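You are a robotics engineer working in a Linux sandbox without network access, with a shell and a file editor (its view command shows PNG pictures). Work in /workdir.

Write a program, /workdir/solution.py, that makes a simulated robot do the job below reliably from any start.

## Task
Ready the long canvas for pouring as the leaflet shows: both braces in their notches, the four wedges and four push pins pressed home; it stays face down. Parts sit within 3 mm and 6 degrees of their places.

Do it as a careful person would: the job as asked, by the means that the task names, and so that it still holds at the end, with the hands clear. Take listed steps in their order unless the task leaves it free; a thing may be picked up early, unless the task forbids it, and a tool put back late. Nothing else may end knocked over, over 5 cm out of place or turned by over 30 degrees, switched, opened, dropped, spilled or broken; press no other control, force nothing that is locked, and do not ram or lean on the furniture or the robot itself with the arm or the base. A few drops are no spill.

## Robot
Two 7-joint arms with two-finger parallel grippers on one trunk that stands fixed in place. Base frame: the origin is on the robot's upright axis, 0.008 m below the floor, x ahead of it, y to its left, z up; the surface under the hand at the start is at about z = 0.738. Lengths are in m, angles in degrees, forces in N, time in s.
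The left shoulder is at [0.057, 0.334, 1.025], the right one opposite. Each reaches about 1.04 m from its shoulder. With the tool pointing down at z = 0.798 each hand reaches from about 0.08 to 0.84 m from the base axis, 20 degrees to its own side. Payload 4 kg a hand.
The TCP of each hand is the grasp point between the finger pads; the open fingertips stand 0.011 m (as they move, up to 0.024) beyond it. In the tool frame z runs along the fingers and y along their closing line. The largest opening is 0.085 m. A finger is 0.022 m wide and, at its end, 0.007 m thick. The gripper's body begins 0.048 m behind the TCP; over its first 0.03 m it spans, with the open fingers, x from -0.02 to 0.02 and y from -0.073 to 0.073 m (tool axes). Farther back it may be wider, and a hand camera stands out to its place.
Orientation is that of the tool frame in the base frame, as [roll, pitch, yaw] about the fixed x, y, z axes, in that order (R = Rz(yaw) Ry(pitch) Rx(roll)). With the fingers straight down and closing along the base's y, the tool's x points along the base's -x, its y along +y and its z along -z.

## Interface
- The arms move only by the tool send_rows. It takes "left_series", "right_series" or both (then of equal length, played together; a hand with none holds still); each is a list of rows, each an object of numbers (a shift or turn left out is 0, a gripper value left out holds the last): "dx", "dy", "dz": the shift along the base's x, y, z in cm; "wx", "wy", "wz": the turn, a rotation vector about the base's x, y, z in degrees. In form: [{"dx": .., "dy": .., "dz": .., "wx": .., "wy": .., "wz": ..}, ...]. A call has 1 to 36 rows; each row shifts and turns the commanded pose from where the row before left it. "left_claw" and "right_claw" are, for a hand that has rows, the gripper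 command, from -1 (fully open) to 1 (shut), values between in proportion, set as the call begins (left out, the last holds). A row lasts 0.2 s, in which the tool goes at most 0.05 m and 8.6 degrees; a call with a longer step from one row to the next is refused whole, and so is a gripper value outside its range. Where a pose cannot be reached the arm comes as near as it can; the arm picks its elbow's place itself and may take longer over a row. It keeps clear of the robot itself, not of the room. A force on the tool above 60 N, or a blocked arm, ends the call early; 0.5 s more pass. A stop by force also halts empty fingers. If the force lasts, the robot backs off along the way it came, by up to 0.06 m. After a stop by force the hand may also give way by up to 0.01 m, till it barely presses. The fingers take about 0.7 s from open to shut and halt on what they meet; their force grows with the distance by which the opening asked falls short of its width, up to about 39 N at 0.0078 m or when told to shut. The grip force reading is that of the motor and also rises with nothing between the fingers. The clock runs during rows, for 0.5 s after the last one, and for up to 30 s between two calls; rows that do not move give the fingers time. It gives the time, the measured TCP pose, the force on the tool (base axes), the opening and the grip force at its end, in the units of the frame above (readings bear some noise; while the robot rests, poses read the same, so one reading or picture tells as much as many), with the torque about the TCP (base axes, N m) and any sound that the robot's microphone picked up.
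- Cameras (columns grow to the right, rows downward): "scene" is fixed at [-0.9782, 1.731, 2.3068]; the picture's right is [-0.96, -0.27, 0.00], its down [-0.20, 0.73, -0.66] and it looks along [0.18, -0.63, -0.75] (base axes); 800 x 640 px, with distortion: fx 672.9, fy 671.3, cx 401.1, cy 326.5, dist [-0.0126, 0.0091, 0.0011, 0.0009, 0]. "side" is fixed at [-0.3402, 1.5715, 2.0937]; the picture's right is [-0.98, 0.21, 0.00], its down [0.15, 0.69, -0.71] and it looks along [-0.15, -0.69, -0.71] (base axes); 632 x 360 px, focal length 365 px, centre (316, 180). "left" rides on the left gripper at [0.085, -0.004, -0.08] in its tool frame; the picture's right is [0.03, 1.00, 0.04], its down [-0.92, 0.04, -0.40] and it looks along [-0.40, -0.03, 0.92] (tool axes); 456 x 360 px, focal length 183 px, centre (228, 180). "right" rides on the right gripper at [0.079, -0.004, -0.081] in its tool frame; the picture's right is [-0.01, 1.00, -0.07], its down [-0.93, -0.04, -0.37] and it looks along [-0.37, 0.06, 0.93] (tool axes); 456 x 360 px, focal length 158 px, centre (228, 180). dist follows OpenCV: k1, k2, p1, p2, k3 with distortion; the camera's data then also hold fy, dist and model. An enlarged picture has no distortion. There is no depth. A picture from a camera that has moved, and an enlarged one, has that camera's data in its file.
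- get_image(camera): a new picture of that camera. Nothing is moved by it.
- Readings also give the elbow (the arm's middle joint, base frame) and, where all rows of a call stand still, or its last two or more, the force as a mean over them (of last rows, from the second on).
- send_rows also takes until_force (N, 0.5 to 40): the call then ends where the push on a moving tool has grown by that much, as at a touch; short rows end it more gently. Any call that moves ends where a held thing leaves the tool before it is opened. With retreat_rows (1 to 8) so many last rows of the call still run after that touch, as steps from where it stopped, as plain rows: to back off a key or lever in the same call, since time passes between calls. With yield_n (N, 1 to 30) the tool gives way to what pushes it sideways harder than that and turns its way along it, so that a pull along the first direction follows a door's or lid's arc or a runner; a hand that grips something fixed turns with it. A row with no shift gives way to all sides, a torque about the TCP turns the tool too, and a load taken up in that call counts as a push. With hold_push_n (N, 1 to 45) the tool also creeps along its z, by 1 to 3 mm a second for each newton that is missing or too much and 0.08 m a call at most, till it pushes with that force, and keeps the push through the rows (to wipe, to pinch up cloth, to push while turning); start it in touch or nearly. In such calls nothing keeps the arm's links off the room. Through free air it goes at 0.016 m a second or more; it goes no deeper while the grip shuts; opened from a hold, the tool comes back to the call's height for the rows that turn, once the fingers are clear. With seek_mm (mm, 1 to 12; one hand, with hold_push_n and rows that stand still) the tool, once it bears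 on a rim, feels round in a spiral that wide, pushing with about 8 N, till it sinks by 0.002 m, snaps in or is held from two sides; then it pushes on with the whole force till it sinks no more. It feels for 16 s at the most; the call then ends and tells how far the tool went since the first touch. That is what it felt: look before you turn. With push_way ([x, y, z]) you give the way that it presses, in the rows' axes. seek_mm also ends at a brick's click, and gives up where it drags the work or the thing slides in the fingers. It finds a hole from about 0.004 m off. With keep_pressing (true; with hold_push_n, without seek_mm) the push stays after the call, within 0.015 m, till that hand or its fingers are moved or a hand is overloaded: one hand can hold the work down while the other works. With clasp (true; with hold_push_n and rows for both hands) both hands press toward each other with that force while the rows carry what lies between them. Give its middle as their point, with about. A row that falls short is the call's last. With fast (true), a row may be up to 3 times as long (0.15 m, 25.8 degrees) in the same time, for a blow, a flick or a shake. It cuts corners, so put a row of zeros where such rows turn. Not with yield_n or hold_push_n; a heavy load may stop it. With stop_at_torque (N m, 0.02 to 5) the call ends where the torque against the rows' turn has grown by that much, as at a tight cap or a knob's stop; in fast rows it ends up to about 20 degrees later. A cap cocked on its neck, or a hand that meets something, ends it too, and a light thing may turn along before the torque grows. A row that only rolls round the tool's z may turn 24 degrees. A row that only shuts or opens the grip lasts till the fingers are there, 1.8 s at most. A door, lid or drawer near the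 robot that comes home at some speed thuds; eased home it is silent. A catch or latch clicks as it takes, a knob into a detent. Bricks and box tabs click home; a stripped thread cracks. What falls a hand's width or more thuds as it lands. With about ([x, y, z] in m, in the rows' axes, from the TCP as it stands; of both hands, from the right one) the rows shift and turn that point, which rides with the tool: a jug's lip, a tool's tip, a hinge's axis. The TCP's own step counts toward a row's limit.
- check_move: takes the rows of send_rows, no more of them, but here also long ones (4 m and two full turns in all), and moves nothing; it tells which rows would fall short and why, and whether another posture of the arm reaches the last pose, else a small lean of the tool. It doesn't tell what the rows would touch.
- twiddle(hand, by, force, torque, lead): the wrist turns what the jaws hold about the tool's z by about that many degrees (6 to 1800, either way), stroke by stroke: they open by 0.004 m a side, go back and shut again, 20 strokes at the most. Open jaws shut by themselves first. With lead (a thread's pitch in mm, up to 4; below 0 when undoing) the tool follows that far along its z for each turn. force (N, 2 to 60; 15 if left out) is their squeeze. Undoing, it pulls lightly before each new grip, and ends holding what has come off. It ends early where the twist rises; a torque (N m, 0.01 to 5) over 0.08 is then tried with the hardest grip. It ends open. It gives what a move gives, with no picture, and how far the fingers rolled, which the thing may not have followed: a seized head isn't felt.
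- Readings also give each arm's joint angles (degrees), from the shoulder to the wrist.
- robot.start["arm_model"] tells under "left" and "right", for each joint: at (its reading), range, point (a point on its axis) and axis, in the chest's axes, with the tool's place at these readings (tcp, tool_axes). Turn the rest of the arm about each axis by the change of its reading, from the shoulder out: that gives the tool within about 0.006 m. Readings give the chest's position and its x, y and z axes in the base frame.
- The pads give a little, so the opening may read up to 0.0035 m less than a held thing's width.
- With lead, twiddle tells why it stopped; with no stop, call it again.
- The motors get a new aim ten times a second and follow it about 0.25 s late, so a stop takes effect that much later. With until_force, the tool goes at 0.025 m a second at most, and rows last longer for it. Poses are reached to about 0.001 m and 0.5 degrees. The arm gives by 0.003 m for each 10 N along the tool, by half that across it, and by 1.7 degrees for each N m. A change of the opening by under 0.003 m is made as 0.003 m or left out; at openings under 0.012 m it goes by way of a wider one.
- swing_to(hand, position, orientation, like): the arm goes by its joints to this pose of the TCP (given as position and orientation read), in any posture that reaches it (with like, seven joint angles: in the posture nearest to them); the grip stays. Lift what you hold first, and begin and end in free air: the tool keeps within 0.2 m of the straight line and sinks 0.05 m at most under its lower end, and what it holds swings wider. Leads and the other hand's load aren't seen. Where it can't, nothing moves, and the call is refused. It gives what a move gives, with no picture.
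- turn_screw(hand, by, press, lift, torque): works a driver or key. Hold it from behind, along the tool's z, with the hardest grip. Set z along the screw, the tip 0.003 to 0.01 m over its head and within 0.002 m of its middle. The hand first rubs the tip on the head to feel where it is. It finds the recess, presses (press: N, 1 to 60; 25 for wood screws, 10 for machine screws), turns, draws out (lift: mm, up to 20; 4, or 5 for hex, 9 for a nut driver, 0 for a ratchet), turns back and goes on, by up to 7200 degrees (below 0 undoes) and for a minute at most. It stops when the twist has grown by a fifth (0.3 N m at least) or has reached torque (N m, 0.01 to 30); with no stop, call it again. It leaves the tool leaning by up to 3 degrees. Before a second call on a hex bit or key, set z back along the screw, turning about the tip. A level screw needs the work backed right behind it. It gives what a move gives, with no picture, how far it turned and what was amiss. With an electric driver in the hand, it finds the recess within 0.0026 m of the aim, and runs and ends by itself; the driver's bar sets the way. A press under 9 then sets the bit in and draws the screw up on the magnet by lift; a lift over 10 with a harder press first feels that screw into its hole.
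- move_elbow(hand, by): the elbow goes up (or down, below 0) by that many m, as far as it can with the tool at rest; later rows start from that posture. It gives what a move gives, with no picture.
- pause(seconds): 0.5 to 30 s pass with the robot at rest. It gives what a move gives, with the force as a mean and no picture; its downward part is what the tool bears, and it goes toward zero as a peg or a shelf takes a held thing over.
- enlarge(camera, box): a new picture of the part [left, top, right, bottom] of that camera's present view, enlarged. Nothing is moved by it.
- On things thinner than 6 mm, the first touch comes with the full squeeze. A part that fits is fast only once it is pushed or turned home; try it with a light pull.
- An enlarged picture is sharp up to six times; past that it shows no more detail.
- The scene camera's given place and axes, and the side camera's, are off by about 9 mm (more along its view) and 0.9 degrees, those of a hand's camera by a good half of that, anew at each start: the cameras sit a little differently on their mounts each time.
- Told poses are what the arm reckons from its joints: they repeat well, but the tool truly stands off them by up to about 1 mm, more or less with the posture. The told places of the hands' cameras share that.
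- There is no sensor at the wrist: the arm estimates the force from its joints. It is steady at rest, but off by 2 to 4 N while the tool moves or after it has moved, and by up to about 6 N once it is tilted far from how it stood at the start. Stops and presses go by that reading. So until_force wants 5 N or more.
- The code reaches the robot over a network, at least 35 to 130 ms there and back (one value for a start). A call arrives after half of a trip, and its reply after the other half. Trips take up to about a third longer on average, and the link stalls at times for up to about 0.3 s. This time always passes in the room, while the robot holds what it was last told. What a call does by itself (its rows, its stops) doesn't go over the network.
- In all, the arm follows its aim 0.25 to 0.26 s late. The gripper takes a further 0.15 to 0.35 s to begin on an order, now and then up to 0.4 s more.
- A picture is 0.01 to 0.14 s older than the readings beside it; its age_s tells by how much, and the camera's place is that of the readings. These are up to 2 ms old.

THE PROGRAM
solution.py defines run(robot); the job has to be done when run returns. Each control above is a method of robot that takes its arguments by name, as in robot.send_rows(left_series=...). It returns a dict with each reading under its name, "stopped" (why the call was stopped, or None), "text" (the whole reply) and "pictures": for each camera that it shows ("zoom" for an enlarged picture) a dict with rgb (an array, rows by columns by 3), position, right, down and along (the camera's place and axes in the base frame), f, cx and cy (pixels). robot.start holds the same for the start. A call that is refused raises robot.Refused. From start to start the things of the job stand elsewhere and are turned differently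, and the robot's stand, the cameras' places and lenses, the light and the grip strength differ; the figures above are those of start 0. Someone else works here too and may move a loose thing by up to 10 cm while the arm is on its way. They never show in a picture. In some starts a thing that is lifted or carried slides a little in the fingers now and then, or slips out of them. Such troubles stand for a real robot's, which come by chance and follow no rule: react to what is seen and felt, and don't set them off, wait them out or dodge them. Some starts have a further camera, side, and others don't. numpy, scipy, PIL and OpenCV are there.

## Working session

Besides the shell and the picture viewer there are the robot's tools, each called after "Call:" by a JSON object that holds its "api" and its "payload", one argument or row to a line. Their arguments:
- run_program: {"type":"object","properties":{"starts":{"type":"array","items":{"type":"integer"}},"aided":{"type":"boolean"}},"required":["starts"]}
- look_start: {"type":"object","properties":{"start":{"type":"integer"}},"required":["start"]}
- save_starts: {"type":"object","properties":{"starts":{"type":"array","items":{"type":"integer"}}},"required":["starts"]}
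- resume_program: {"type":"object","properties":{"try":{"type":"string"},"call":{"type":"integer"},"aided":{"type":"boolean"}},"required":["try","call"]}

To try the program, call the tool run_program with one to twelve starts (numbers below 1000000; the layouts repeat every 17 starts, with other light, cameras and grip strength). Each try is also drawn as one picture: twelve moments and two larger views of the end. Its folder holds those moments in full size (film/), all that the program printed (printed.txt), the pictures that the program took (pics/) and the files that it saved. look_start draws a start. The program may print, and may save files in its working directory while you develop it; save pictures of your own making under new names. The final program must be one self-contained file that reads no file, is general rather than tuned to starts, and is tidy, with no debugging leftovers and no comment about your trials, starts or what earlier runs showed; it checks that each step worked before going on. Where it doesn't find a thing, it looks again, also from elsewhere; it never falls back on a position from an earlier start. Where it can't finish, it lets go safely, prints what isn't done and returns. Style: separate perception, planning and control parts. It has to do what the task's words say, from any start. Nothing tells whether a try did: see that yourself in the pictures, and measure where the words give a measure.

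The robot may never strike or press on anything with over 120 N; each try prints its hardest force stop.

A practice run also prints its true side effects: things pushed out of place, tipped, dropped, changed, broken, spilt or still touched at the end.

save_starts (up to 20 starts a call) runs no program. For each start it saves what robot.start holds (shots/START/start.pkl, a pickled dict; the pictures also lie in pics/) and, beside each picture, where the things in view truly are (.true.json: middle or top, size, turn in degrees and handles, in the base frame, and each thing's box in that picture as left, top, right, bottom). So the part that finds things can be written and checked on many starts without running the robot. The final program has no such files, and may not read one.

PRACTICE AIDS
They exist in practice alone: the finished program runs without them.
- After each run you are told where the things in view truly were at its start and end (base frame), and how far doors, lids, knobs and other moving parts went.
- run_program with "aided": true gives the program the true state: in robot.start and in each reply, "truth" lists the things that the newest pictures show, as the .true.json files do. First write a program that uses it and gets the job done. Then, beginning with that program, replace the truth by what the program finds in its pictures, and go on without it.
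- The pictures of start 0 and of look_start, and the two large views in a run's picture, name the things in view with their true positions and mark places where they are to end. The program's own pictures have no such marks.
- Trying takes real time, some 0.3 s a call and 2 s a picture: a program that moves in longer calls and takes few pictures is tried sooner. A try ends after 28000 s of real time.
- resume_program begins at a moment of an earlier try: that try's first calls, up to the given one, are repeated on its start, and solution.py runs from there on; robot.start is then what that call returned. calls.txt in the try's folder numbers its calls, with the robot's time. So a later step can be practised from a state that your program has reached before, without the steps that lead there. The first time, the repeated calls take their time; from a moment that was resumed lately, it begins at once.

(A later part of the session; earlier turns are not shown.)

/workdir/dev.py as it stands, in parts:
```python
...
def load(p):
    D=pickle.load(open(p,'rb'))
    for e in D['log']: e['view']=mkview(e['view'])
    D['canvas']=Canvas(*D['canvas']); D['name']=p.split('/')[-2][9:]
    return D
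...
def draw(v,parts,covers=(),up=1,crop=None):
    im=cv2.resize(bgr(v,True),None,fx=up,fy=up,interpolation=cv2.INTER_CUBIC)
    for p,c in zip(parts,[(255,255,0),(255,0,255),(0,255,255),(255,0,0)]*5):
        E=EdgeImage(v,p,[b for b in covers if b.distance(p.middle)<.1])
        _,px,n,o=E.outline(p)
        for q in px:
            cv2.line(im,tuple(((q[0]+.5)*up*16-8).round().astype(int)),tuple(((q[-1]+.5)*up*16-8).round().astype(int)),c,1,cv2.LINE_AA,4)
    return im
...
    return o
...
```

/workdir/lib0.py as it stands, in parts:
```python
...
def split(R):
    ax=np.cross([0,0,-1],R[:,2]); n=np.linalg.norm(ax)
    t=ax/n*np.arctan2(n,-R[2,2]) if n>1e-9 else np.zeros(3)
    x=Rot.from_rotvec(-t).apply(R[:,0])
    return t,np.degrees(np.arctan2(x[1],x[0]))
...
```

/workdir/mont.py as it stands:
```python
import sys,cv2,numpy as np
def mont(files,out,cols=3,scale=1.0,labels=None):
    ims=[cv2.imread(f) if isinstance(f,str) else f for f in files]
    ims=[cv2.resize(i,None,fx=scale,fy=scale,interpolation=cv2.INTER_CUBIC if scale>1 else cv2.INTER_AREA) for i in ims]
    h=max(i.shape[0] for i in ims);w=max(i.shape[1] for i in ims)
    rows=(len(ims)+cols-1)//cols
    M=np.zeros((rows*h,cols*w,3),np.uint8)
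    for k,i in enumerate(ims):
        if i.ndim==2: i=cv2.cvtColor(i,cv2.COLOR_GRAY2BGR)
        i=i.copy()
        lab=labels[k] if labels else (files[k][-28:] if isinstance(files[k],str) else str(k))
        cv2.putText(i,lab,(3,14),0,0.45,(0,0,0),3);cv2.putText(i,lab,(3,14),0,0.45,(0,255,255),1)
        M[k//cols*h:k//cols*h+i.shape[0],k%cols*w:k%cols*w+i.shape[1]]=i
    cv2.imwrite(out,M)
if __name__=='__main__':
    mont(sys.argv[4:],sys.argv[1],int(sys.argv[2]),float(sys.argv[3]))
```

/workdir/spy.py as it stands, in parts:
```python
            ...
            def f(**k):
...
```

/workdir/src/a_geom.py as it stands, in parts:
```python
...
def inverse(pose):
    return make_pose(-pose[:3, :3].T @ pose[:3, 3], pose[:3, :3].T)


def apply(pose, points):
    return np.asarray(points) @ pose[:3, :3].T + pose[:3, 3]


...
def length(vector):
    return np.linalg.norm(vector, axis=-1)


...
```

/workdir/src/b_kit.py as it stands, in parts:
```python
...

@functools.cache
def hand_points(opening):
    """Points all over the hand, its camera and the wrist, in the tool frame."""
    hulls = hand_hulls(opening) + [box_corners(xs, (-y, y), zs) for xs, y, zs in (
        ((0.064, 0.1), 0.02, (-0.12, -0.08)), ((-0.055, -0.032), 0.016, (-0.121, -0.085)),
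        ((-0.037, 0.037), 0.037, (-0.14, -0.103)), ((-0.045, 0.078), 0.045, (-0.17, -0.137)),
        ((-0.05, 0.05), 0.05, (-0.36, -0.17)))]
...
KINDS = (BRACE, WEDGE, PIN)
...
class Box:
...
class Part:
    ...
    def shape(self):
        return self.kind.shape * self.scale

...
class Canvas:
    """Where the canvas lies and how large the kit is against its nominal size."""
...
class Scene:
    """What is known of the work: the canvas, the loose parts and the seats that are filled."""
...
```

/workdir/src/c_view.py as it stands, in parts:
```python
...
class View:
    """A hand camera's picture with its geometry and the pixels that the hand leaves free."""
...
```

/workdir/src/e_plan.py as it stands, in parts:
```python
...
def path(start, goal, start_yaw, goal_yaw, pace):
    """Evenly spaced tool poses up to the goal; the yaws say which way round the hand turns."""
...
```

```bash
cd /workdir && cat >> dev.py <<'EOF'
KN={k.name:k for k in KINDS}
def unpk(o,d):
    if isinstance(o,tuple):
        if o[0]=='view':
            m=o[1]; f=glob.glob('%s/pics/%03d_*.png'%(d,m['n']))
            if not f: f=glob.glob('%s/my%d.png'%(d,m['n']))
            pic=dict(rgb=cv2.imread(f[0])[...,::-1].copy(),f=m['focal'],cx=m['centre'][0]+.5,cy=m['centre'][1]+.5,**dict(zip(("right", "down", "along", "position"), m['told'][:3].T)))
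            v=View(pic,inverse(m['tool'])@m['told'],inverse(m['told'])@m['pose'],m['opening']); v.n=m['n']; return v
        if o[0]=='part': return Part(KN[o[1]],*o[2:])
        if o[0]=='kind': return KN[o[1]]
        if o[0]=='canvas': return Canvas(*o[1:])
        if o[0]=='box': return Box(*o[1:])
        if o[0]=='scene': return Scene(unpk(o[1],d),unpk(o[2],d),[(KN[k],s) for k,s in o[3]])
    if isinstance(o,list): return [unpk(x,d) for x in o]
    return o
def calls(pattern,fn=None,ns=None):
    for d in sorted(glob.glob('runs/'+pattern)):
        if not os.path.exists(d+'/log.pkl'): continue
        for e in pickle.load(open(d+'/log.pkl','rb')):
            if e['fn']!='truth' and (fn is None or e['fn'].startswith(fn)) and (ns is None or e['n'] in ns):
                yield dict(e,args=unpk(e['args'],d),out=unpk(e['out'],d),run=d[5:].replace('_start','/'))
def centre(p): return apply(p.pose,(0,0,p.shape[-1,0,2]/2))
def terr(p,T):
    T=[t for t in T if p.kind.name in t['name']]
    if not T: return np.full(3,999.),None
    t=min(T,key=lambda t:length(centre(p)-t['centre'])); return ((centre(p)-t['centre'])*1000).round(1),t
EOF
cat > sh.py <<'EOF'
# show logged fits: sh.py pattern fnprefix kind [cols scale] [n ...]
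from dev import *
pat,fn,kind=sys.argv[1:4]; cols,scale=int(sys.argv[4]),float(sys.argv[5]); ns=list(map(int,sys.argv[6:])) or None
ims=[];labs=[]
for e in calls(pat,fn,ns):
    V,g=e['args'][:2]
    if kind not in g.kind.name: continue
    for v in (V if isinstance(V,list) else [V]):
        ims.append(draw(v,[e['out']] if e['out'] else []));labs.append('%s %d %s %s'%(e['run'],v.n,e['fn'][8:],terr(e['out'],e['truth'])[0] if e['out'] else ''))
mont(ims[:40],'v/a.png',cols,scale,labs[:40])
EOF
for s in 1 12; do grep -v '   \. ' runs/010_start$s/log.txt | cut -c1-200 | grep -v 'candidates\|wedge\|pin\|> ' | head -28; echo; done; ls runs/010_start0/pics | wc -l;  python3 sh.py '010*' measure_held '' 5 .7
```

```text
[44] measure_loose <brace [0.5179 0.1088 0.7459] yaw 143.0 tilt 0.1 s 1.00 err [ 0.9 -0.2  0.9] tyaw 53.0 ttilt 0>
[48] measure_loose <brace [ 0.4311 -0.6042  0.7405] yaw 18.1 tilt 10.7 s 1.00 err [ 1.1 -0.2 -1.5] tyaw 110.0 ttilt 14>
[82] measure_again <brace [0.5179 0.1093 0.7465] yaw 143.1 tilt 1.7 s 1.00 err [0.9 0.3 1.5] tyaw 53.0 ttilt 0>
[89] measure_held <brace [ 0.4898 -0.2313  0.8138] yaw -11.9 tilt 0.4 s 0.95 err [-0.2  0.7 -0.2] tyaw 78.0 ttilt 2>
[93] < set_down 0.0006
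[108] measure_loose <brace [ 0.4892 -0.2311  0.7592] yaw -12.1 tilt 0.6 s 1.00 err [ 0.2 -0.1  0.2] tyaw 78.0 ttilt 0>
[110] measure_again <brace [ 0.4302 -0.6038  0.7412] yaw 18.2 tilt 12.9 s 0.98 err [ 0.2  0.2 -0.8] tyaw 110.0 ttilt 14>
[116] measure_held <brace [ 0.5121 -0.0988  0.8118] yaw -11.4 tilt 2.4 s 0.81 err [-3.9  1.2 -3.2] tyaw 78.0 ttilt 1>
[119] < set_down 0.0001
[134] measure_loose <brace [ 0.5212 -0.0994  0.7588] yaw -12.2 tilt 1.1 s 0.99 err [ 0.2  0.6 -0.2] tyaw 78.0 ttilt 0>
[134] !! the brace doesn't sit in its place; trying again
[140] measure_loose <brace [ 0.5118 -0.0973  0.7601] yaw 168.2 tilt 1.6 s 0.87 err [-9.2  2.7  1.1] tyaw 78.0 ttilt 0>
[142] measure_again <brace [ 0.5136 -0.0977  0.7603] yaw 168.2 tilt 1.8 s 0.95 err [-7.4  2.3  1.3] tyaw 78.0 ttilt 0>
[150] measure_held <brace [ 0.5285 -0.1015  0.8129] yaw -12.0 tilt 1.1 s 0.76 err [ 4.5 -0.5 -2.1] tyaw 78.0 ttilt 2>
[152] < set_down -0.0009
[167] measure_loose <brace [ 0.5113 -0.0981  0.7602] yaw -12.2 tilt 0.8 s 0.99 err [0.3 0.9 1.2] tyaw 78.0 ttilt 0>
[167] !! the brace doesn't sit in its place; trying again
[173] measure_loose <brace [ 0.4978 -0.0949  0.7614] yaw 167.7 tilt 2.9 s 0.86 err [-13.2   4.1   2.4] tyaw 78.0 ttilt 0>
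[175] measure_again <brace [ 0.4999 -0.0951  0.7616] yaw 167.7 tilt 2.6 s 0.82 err [-11.1   3.9   2.6] tyaw 78.0 ttilt 0>
[182] measure_held <brace [ 0.5336 -0.1031  0.8125] yaw -11.5 tilt 2.8 s 0.82 err [ 6.6 -1.1 -1.5] tyaw 78.0 ttilt 3>
[185] < set_down 0.0093
[195] measure_held <brace [ 0.504  -0.0969  0.8194] yaw -12.7 tilt 4.4 s 0.64 err [-5.   2.1 -0.6] tyaw 77.0 ttilt 6>
[197] < set_down 0.0118
[200] measure_held <brace [ 0.5236 -0.1016  0.8164] yaw -12.2 tilt 1.2 s 0.88 err [1.6 0.4 0.4] tyaw 78.0 ttilt 2>
[204] < set_down 0.0165
[204] !! the brace didn't go in; trying again
[207] measure_held <brace [ 0.4992 -0.0942  0.8173] yaw 167.4 tilt 2.7 s 0.75 err [-2.8 -0.2  1.3] tyaw -102.0 ttilt 3>
[211] < set_down 0.0168

[44] measure_loose <brace [ 0.5038 -0.0012  0.7567] yaw 165.4 tilt 0.4 s 1.00 err [-0.2 -2.2  0.7] tyaw -105.0 ttilt 0>
[48] measure_loose <brace [ 0.3885 -0.6777  0.7413] yaw 171.2 tilt 1.5 s 0.90 err [-1.5 -0.7  0.3] tyaw -99.0 ttilt 0>
[82] measure_again <brace [ 0.5035 -0.0017  0.7579] yaw 165.3 tilt 1.1 s 1.00 err [-0.5 -2.7  1.9] tyaw -105.0 ttilt 0>
[91] measure_held <brace [ 0.4497 -0.3242  0.8217] yaw -7.0 tilt 2.8 s 0.57 err [-5.3 -1.2 -1.3] tyaw -97.0 ttilt 1>
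[95] < set_down 0.0019
[112] measure_loose <brace [ 0.4627 -0.322   0.7713] yaw -6.5 tilt 1.3 s 1.00 err [-0.3 -2.   2.3] tyaw -97.0 ttilt 0>
[112] !! the brace doesn't sit in its place; trying again
[118] measure_loose <brace [ 0.4627 -0.3211  0.7718] yaw 174.0 tilt 12.6 s 0.92 err [-0.3 -1.1  2.8] tyaw -97.0 ttilt 0>
[120] measure_again <brace [ 0.4623 -0.3217  0.7713] yaw 174.2 tilt 12.6 s 0.99 err [-0.7 -1.7  2.3] tyaw -97.0 ttilt 0>
[127] measure_held <brace [ 0.4576 -0.3233  0.8268] yaw -5.9 tilt 2.9 s 1.00 err [-0.4 -2.3  2.8] tyaw -97.0 ttilt 7>
[132] < set_down 0.0221
[135] measure_held <brace [ 0.4534 -0.3203  0.8263] yaw -6.8 tilt 0.9 s 0.65 err [-4.6 -1.3 -0.7] tyaw -97.0 ttilt 3>
[138] < set_down 0.0222
[141] measure_held <brace [ 0.4688 -0.3222  0.8301] yaw -6.0 tilt 4.1 s 0.87 err [ 5.8 -3.2  3.1] tyaw -97.0 ttilt 2>
[146] < set_down 0.0261
[146] !! the brace didn't go in; trying again
[149] measure_held <brace [ 0.4771 -0.323   0.8249] yaw 173.8 tilt 12.4 s 0.62 err [ 8.1  1.  -1.1] tyaw 84.0 ttilt 13>
[154] < set_down 0.0192
[162] measure_loose <brace [ 0.4463 -0.3391  0.7468] yaw 174.1 tilt 11.2 s 0.91 err [ -6.7  -9.1 -36.2] tyaw 21.0 ttilt 89>
[162] plan_drag [-0.0023 -0.0199  0.    ]
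[164] measure_again <brace [ 0.3901 -0.6788  0.7416] yaw 171.0 tilt 1.4 s 1.00 err [ 0.1 -1.8  0.6] tyaw -99.0 ttilt 0>
[178] measure_loose <brace [ 0.387  -0.6955  0.7415] yaw 170.2 tilt 0.5 s 0.95 err [-1.  -0.5  0.5] tyaw -100.0 ttilt 0>
[180] measure_again <brace [ 0.3876 -0.6962  0.7413] yaw 169.8 tilt 0.6 s 0.95 err [-0.4 -1.2  0.3] tyaw -100.0 ttilt 0>
[186] measure_held <brace [ 0.471  -0.3231  0.8228] yaw -6.8 tilt 1.7 s 0.72 err [13.  -3.1 -1.2] tyaw -97.0 ttilt 0>
[191] < set_down 0.0281
[194] measure_held <brace [ 0.4587 -0.3224  0.8335] yaw -6.3 tilt 3.2 s 0.70 err [13.7 -4.4  4.5] tyaw -97.0 ttilt 4>
[197] !! the right arm stopped short: stopped in row 2 (right hand): the force on the tool passed its limit at 73 N (the readings are from after the stop); the commanded pose is now the measured one; 
[200] measure_held <brace [ 0.4058 -0.7001  0.8256] yaw 170.3 tilt 2.2 s 0.63 err [4.8 0.9 3.6] tyaw 80.0 ttilt 2>

236Traceback (most recent call last):
  File "/workdir/sh.py", line 5, in <module>
    for e in calls(pat,fn,ns):
             ~~~~~^^^^^^^^^^^
  File "/workdir/dev.py", line 44, in calls
    yield dict(e,args=unpk(e['args'],d),out=unpk(e['out'],d),run=d[5:].replace('_start','/'))
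                      ~~~~^^^^^^^^^^^^^
  File "/workdir/dev.py", line 37, in unpk
    if isinstance(o,list): return [unpk(x,d) for x in o]
                                   ~~~~^^^^^
  File "/workdir/dev.py", line 30, in unpk
    pic=dict(rgb=cv2.imread(f[0])[...,::-1].copy(),f=m['focal'],cx=m['centre'][0]+.5,cy=m['centre'][1]+.5,**dict(zip(("right", "down", "along", "position"), m['told'][:3].T)))
                            ~^^^
IndexError: list index out of range
```

```bash
cd /workdir && ls runs/010_start0/pics/*.png | xargs -n1 basename | cut -c1-3 | tr '\n' ' '; echo; grep -c 'enlarge\|get_image' runs/010_start0/calls.txt; sed -i "s/            if not f: f=glob.glob('%s\/my%d.png'%(d,m\['n'\]))/            if not f: f=glob.glob('%s\/my%d.png'%(d,m['n'])) or glob.glob(d+'\/pics\/000_right.png')/" dev.py; python3 sh.py '010*' measure_held '' 5 .75 93 121 147 221 89 116 150 91 127 135; grep '^\[\(8[4-9]\|9[0-9]\|10[0-3]\|14[0-9]\|15[0-6]\)\]   \.' runs/010_start0/log.txt | cut -c1-200
```

```text
000 000 000 000 001 002 007 008 009 010 011 014 015 018 019 020 021 023 024 026 027 029 032 034 036 039 041 043 046 048 051 054 056 059 061 064 066 069 071 074 076 079 081 084 086 088 091 093 095 098 100 103 114 129 130 131 132 134 136 139 146 157 158 159 160 163 165 167 175 188 189 190 191 193 195 197 199 201 204 206 208 210 212 214 217 219 221 223 225 227 230 232 234 236 238 240 243 245 247 256 264 273 281 290 292 294 297 305 314 322 331 339 342 344 346 352 361 369 
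114
[85]   . 133.0 r [0.3441, -0.1619, 0.8019] [-177.7, -0.8, 93.4] F [1.2, 2.1, 0.7] w 0.0411 q [ 34  29   7 126 -11  28  75] 
[86]   . 134.2 r [0.3443, -0.1629, 0.8031] [-177.8, -0.8, 93.4] F [0.9, 2.6, 0.3] w 0.0411 q [ 34  28   7 126 -11  28  75] 
[87]   . 135.4 r [0.3449, -0.1643, 0.8031] [-177.7, -0.8, 93.4] F [0.9, 2.2, 0.2] w 0.0411 q [ 34  28   7 126 -11  28  76] 
[88]   . 136.7 r [0.345, -0.1652, 0.8041] [-177.7, -0.8, 93.4] F [0.9, 1.8, 0.3] w 0.0411 q [ 34  28   7 126 -11  28  76] 
[89]   . 139.7 r [0.3448, -0.1648, 0.781] [-177.7, -0.7, 93.4] F [1.9, 1.0, 0.1] w 0.0411 q [ 33  32   6 126 -12  24  76] 
[90]   . 142.2 r [0.3448, -0.165, 0.7811] [-177.6, -1.2, 93.4] F [1.9, 1.3, 0.1] w 0.0241 q [ 32  32   5 127 -12  24  77] 
[91]   . 145.0 r [0.3451, -0.1652, 0.8504] [-177.6, -1.2, 93.4] F [1.0, 0.5, -1.2] w 0.0241 q [ 36  22  10 123 -10  38  75] 
[92]   . 148.5 r [0.5019, -0.1268, 0.8479] [-179.8, 0.2, 8.3] F [0.7, 0.9, -0.5] w 0.0241 q [ 45  39  33  95 -26  53   6] 
[94]   . 150.7 r [0.5081, -0.1261, 0.8162] [179.9, 1.8, 7.8] F [1.1, -0.3, -0.8] w 0.0241 q [ 43  43  31  94 -27  52   6] 
[95]   . 151.9 r [0.5082, -0.1285, 0.8184] [179.9, 1.8, 7.8] F [1.1, 0.2, -1.0] w 0.0241 q [ 43  43  31  94 -27  52   6] 
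[96]   . 153.2 r [0.5084, -0.1297, 0.8183] [179.9, 1.9, 7.8] F [1.8, 0.5, -0.9] w 0.0241 q [ 43  43  32  94 -27  53   7] 
[97]   . 154.4 r [0.5076, -0.1298, 0.8194] [179.9, 1.8, 7.8] F [2.1, 0.3, -0.7] w 0.0241 q [ 43  43  32  94 -27  53   7] 
[98]   . 158.1 r [0.5084, -0.1302, 0.7958] [180.0, 1.8, 7.8] F [0.8, 1.3, -0.8] w 0.0235 q [ 42  45  30  95 -28  50   8] stopped in row 15 (right hand): the force on the tool changed by as much as was
[99]   . 158.9 r [0.5078, -0.1303, 0.7949] [-179.9, 1.6, 7.8] F [0.2, 0.5, 2.9] w 0.0235 q [ 42  45  30  95 -29  49   8] 
[100]   . 159.8 r [0.5077, -0.1303, 0.7945] [-180.0, 1.5, 7.8] F [1.0, 0.2, 4.1] w 0.0235 q [ 42  45  30  96 -29  49   8] 
[101]   . 160.7 r [0.5078, -0.1302, 0.7944] [-180.0, 1.8, 7.8] F [-0.3, -0.2, 9.5] w 0.0235 q [ 42  45  30  95 -29  49   8] 
[102]   . 161.5 r [0.507, -0.1305, 0.7948] [180.0, 2.2, 7.8] F [0.6, 0.1, 0.0] w 0.0235 q [ 42  45  30  95 -28  50   8] 
[103]   . 164.0 r [0.507, -0.1304, 0.7939] [-180.0, 2.1, 7.8] F [1.3, 0.5, -0.4] w 0.0415 q [ 42  45  30  95 -28  50   8] 
[141]   . 219.2 r [0.4272, 0.1438, 0.8219] [-178.9, -0.4, 98.4] F [1.5, 1.2, 0.1] w 0.0201 q [ 56  52  10  68 -10  61  53] 
[142]   . 220.5 r [0.428, 0.1438, 0.8233] [-178.9, -0.4, 98.4] F [1.1, 1.1, -0.5] w 0.0201 q [ 56  52  10  68 -10  62  53] 
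[143]   . 223.5 r [0.4281, 0.1439, 0.8008] [-178.9, -0.4, 98.4] F [1.2, -0.2, 1.4] w 0.0201 q [ 56  53  10  69 -10  59  54] 
[144]   . 225.9 r [0.4283, 0.1438, 0.802] [-179.0, -0.4, 98.4] F [2.6, -0.2, 0.6] w 0.0061 q [ 56  53  10  69 -10  59  54] 
[145]   . 228.8 r [0.4281, 0.1437, 0.867] [-178.9, -0.4, 98.4] F [0.9, 0.8, -0.8] w 0.0061 q [ 57  49  11  66 -10  67  53] 
[146]   . 232.2 r [0.4183, -0.142, 0.867] [-179.7, 0.6, 98.0] F [1.7, 0.7, -0.6] w 0.0061 q [ 37  27  13 110  -7  45  78] 
[148]   . 234.4 r [0.4184, -0.1425, 0.8312] [-179.7, 1.1, 98.1] F [1.1, 1.0, -0.4] w 0.0061 q [ 37  30  12 112  -8  39  78] 
[149]   . 235.7 r [0.4188, -0.142, 0.8321] [-179.7, 1.1, 98.1] F [1.3, 1.2, 0.0] w 0.0061 q [ 37  30  12 112  -8  39  78] 
[150]   . 238.8 r [0.4197, -0.1424, 0.8127] [-179.7, 1.1, 98.0] F [2.1, 0.0, 2.2] w 0.0061 q [ 36  33  11 112  -8  36  78] stopped in row 13 (right hand): the force on the tool changed by as much as w
[151]   . 239.7 r [0.4195, -0.1424, 0.8125] [-179.9, 1.0, 98.0] F [2.5, -0.1, 4.9] w 0.0061 q [ 36  33  11 112  -8  36  78] 
[152]   . 240.5 r [0.4197, -0.1425, 0.8122] [-179.9, 0.9, 98.1] F [1.3, 0.8, 9.8] w 0.0061 q [ 36  33  11 113  -8  36  78] 
[153]   . 241.3 r [0.4199, -0.1425, 0.8113] [180.0, 0.9, 98.0] F [3.2, 0.1, 9.4] w 0.0061 q [ 36  33  11 113  -9  35  78]  heard: snap
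[154]   . 242.2 r [0.4199, -0.1426, 0.8113] [180.0, 0.7, 98.0] F [2.3, 0.2, 1.5] w 0.0061 q [ 35  33  10 113  -9  35  79] 
[155]   . 244.5 r [0.4199, -0.1427, 0.8113] [180.0, 0.7, 98.1] F [2.1, 0.2, 0.7] w 0.0201 q [ 35  33  10 113  -9  35  79] 
[156]   . 246.5 r [0.4192, -0.1426, 0.8474] [179.9, 0.7, 98.1] F [2.0, 0.3, -1.2] w 0.0201 q [ 36  28  11 111  -7  41  77] 
```

View /workdir/v/a.png

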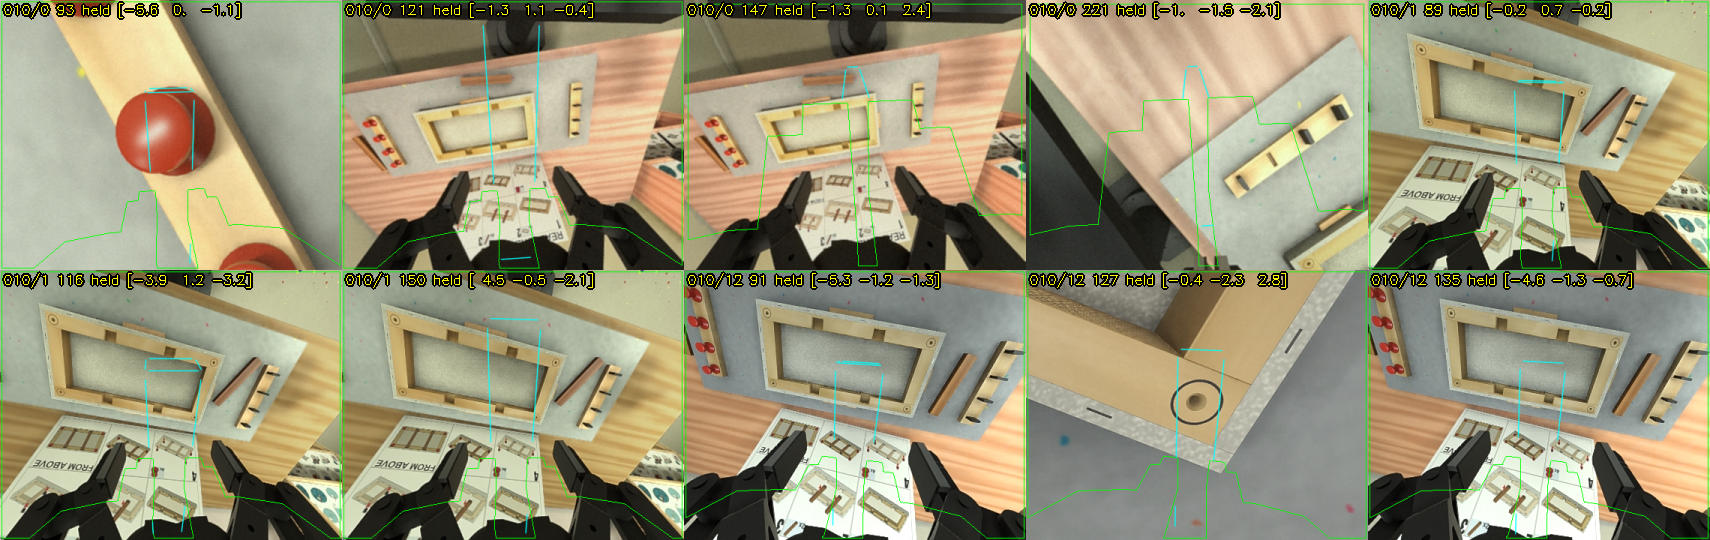

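```bash
cd /workdir && python3 - <<'EOF'
s=open('dev.py').read()
a=s.index("            m=o[1]; f="); b=s.index("            pic=dict(")
s=s[:a]+"            m=o[1]; f=[picmap(d)[m['n']]]\n"+s[b:]
s+='''@functools.cache
def picmap(d):
    ns=[e['n'] for e in pickle.load(open(d+'/log.pkl','rb')) if e['fn']=='truth']
    fs=sorted((f for f in glob.glob(d+'/pics/*.png') if '/000_' not in f),key=lambda f:int(f.split('/')[-1].split('_')[0]))
    return dict(zip(ns,fs[-len(ns):]))
'''
open('dev.py','w').write(s)
EOF
python3 sh.py '010*' measure_held '' 5 .8 93 121 147 221 89 116 150 91 127 135; sed -n 20,30p runs/010_start0/calls.txt
```

```text
20 31.7 s enlarge
21 31.9 s enlarge
22 32.0 s enlarge
23 35.4 s send_rows
24 35.5 s enlarge
25 37.4 s send_rows
26 37.5 s enlarge
27 40.0 s send_rows
28 40.1 s enlarge
29 42.1 s send_rows
30 42.2 s enlarge
```

View /workdir/v/a.png

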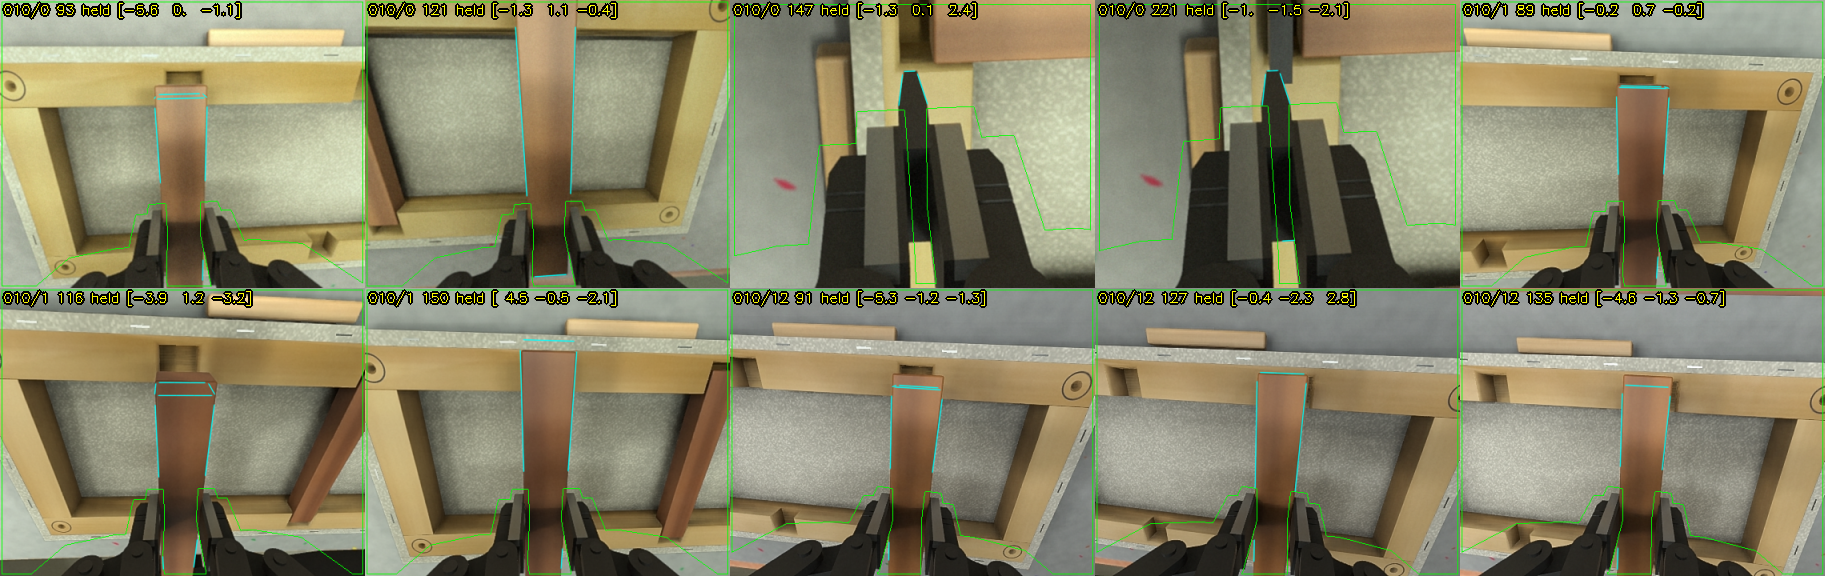

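```bash
cd /workdir && python3 - <<'EOF'
from dev import *
ims=[];labs=[]
for pat,ns in (('010_start0',[113,165,211]),('010_start1',[140,173])):
  for e in calls(pat,'measure_loose',ns):
    V,g=e['args'][:2]
    for v in V:
        ims.append(draw(v,[e['out'],g] if e['out'] else [g],e['args'][3]));labs.append('%s %d'%(e['run'],v.n))
mont(ims,'v/a.png',4,1,labs)
EOF
```

```text
(no output)
```

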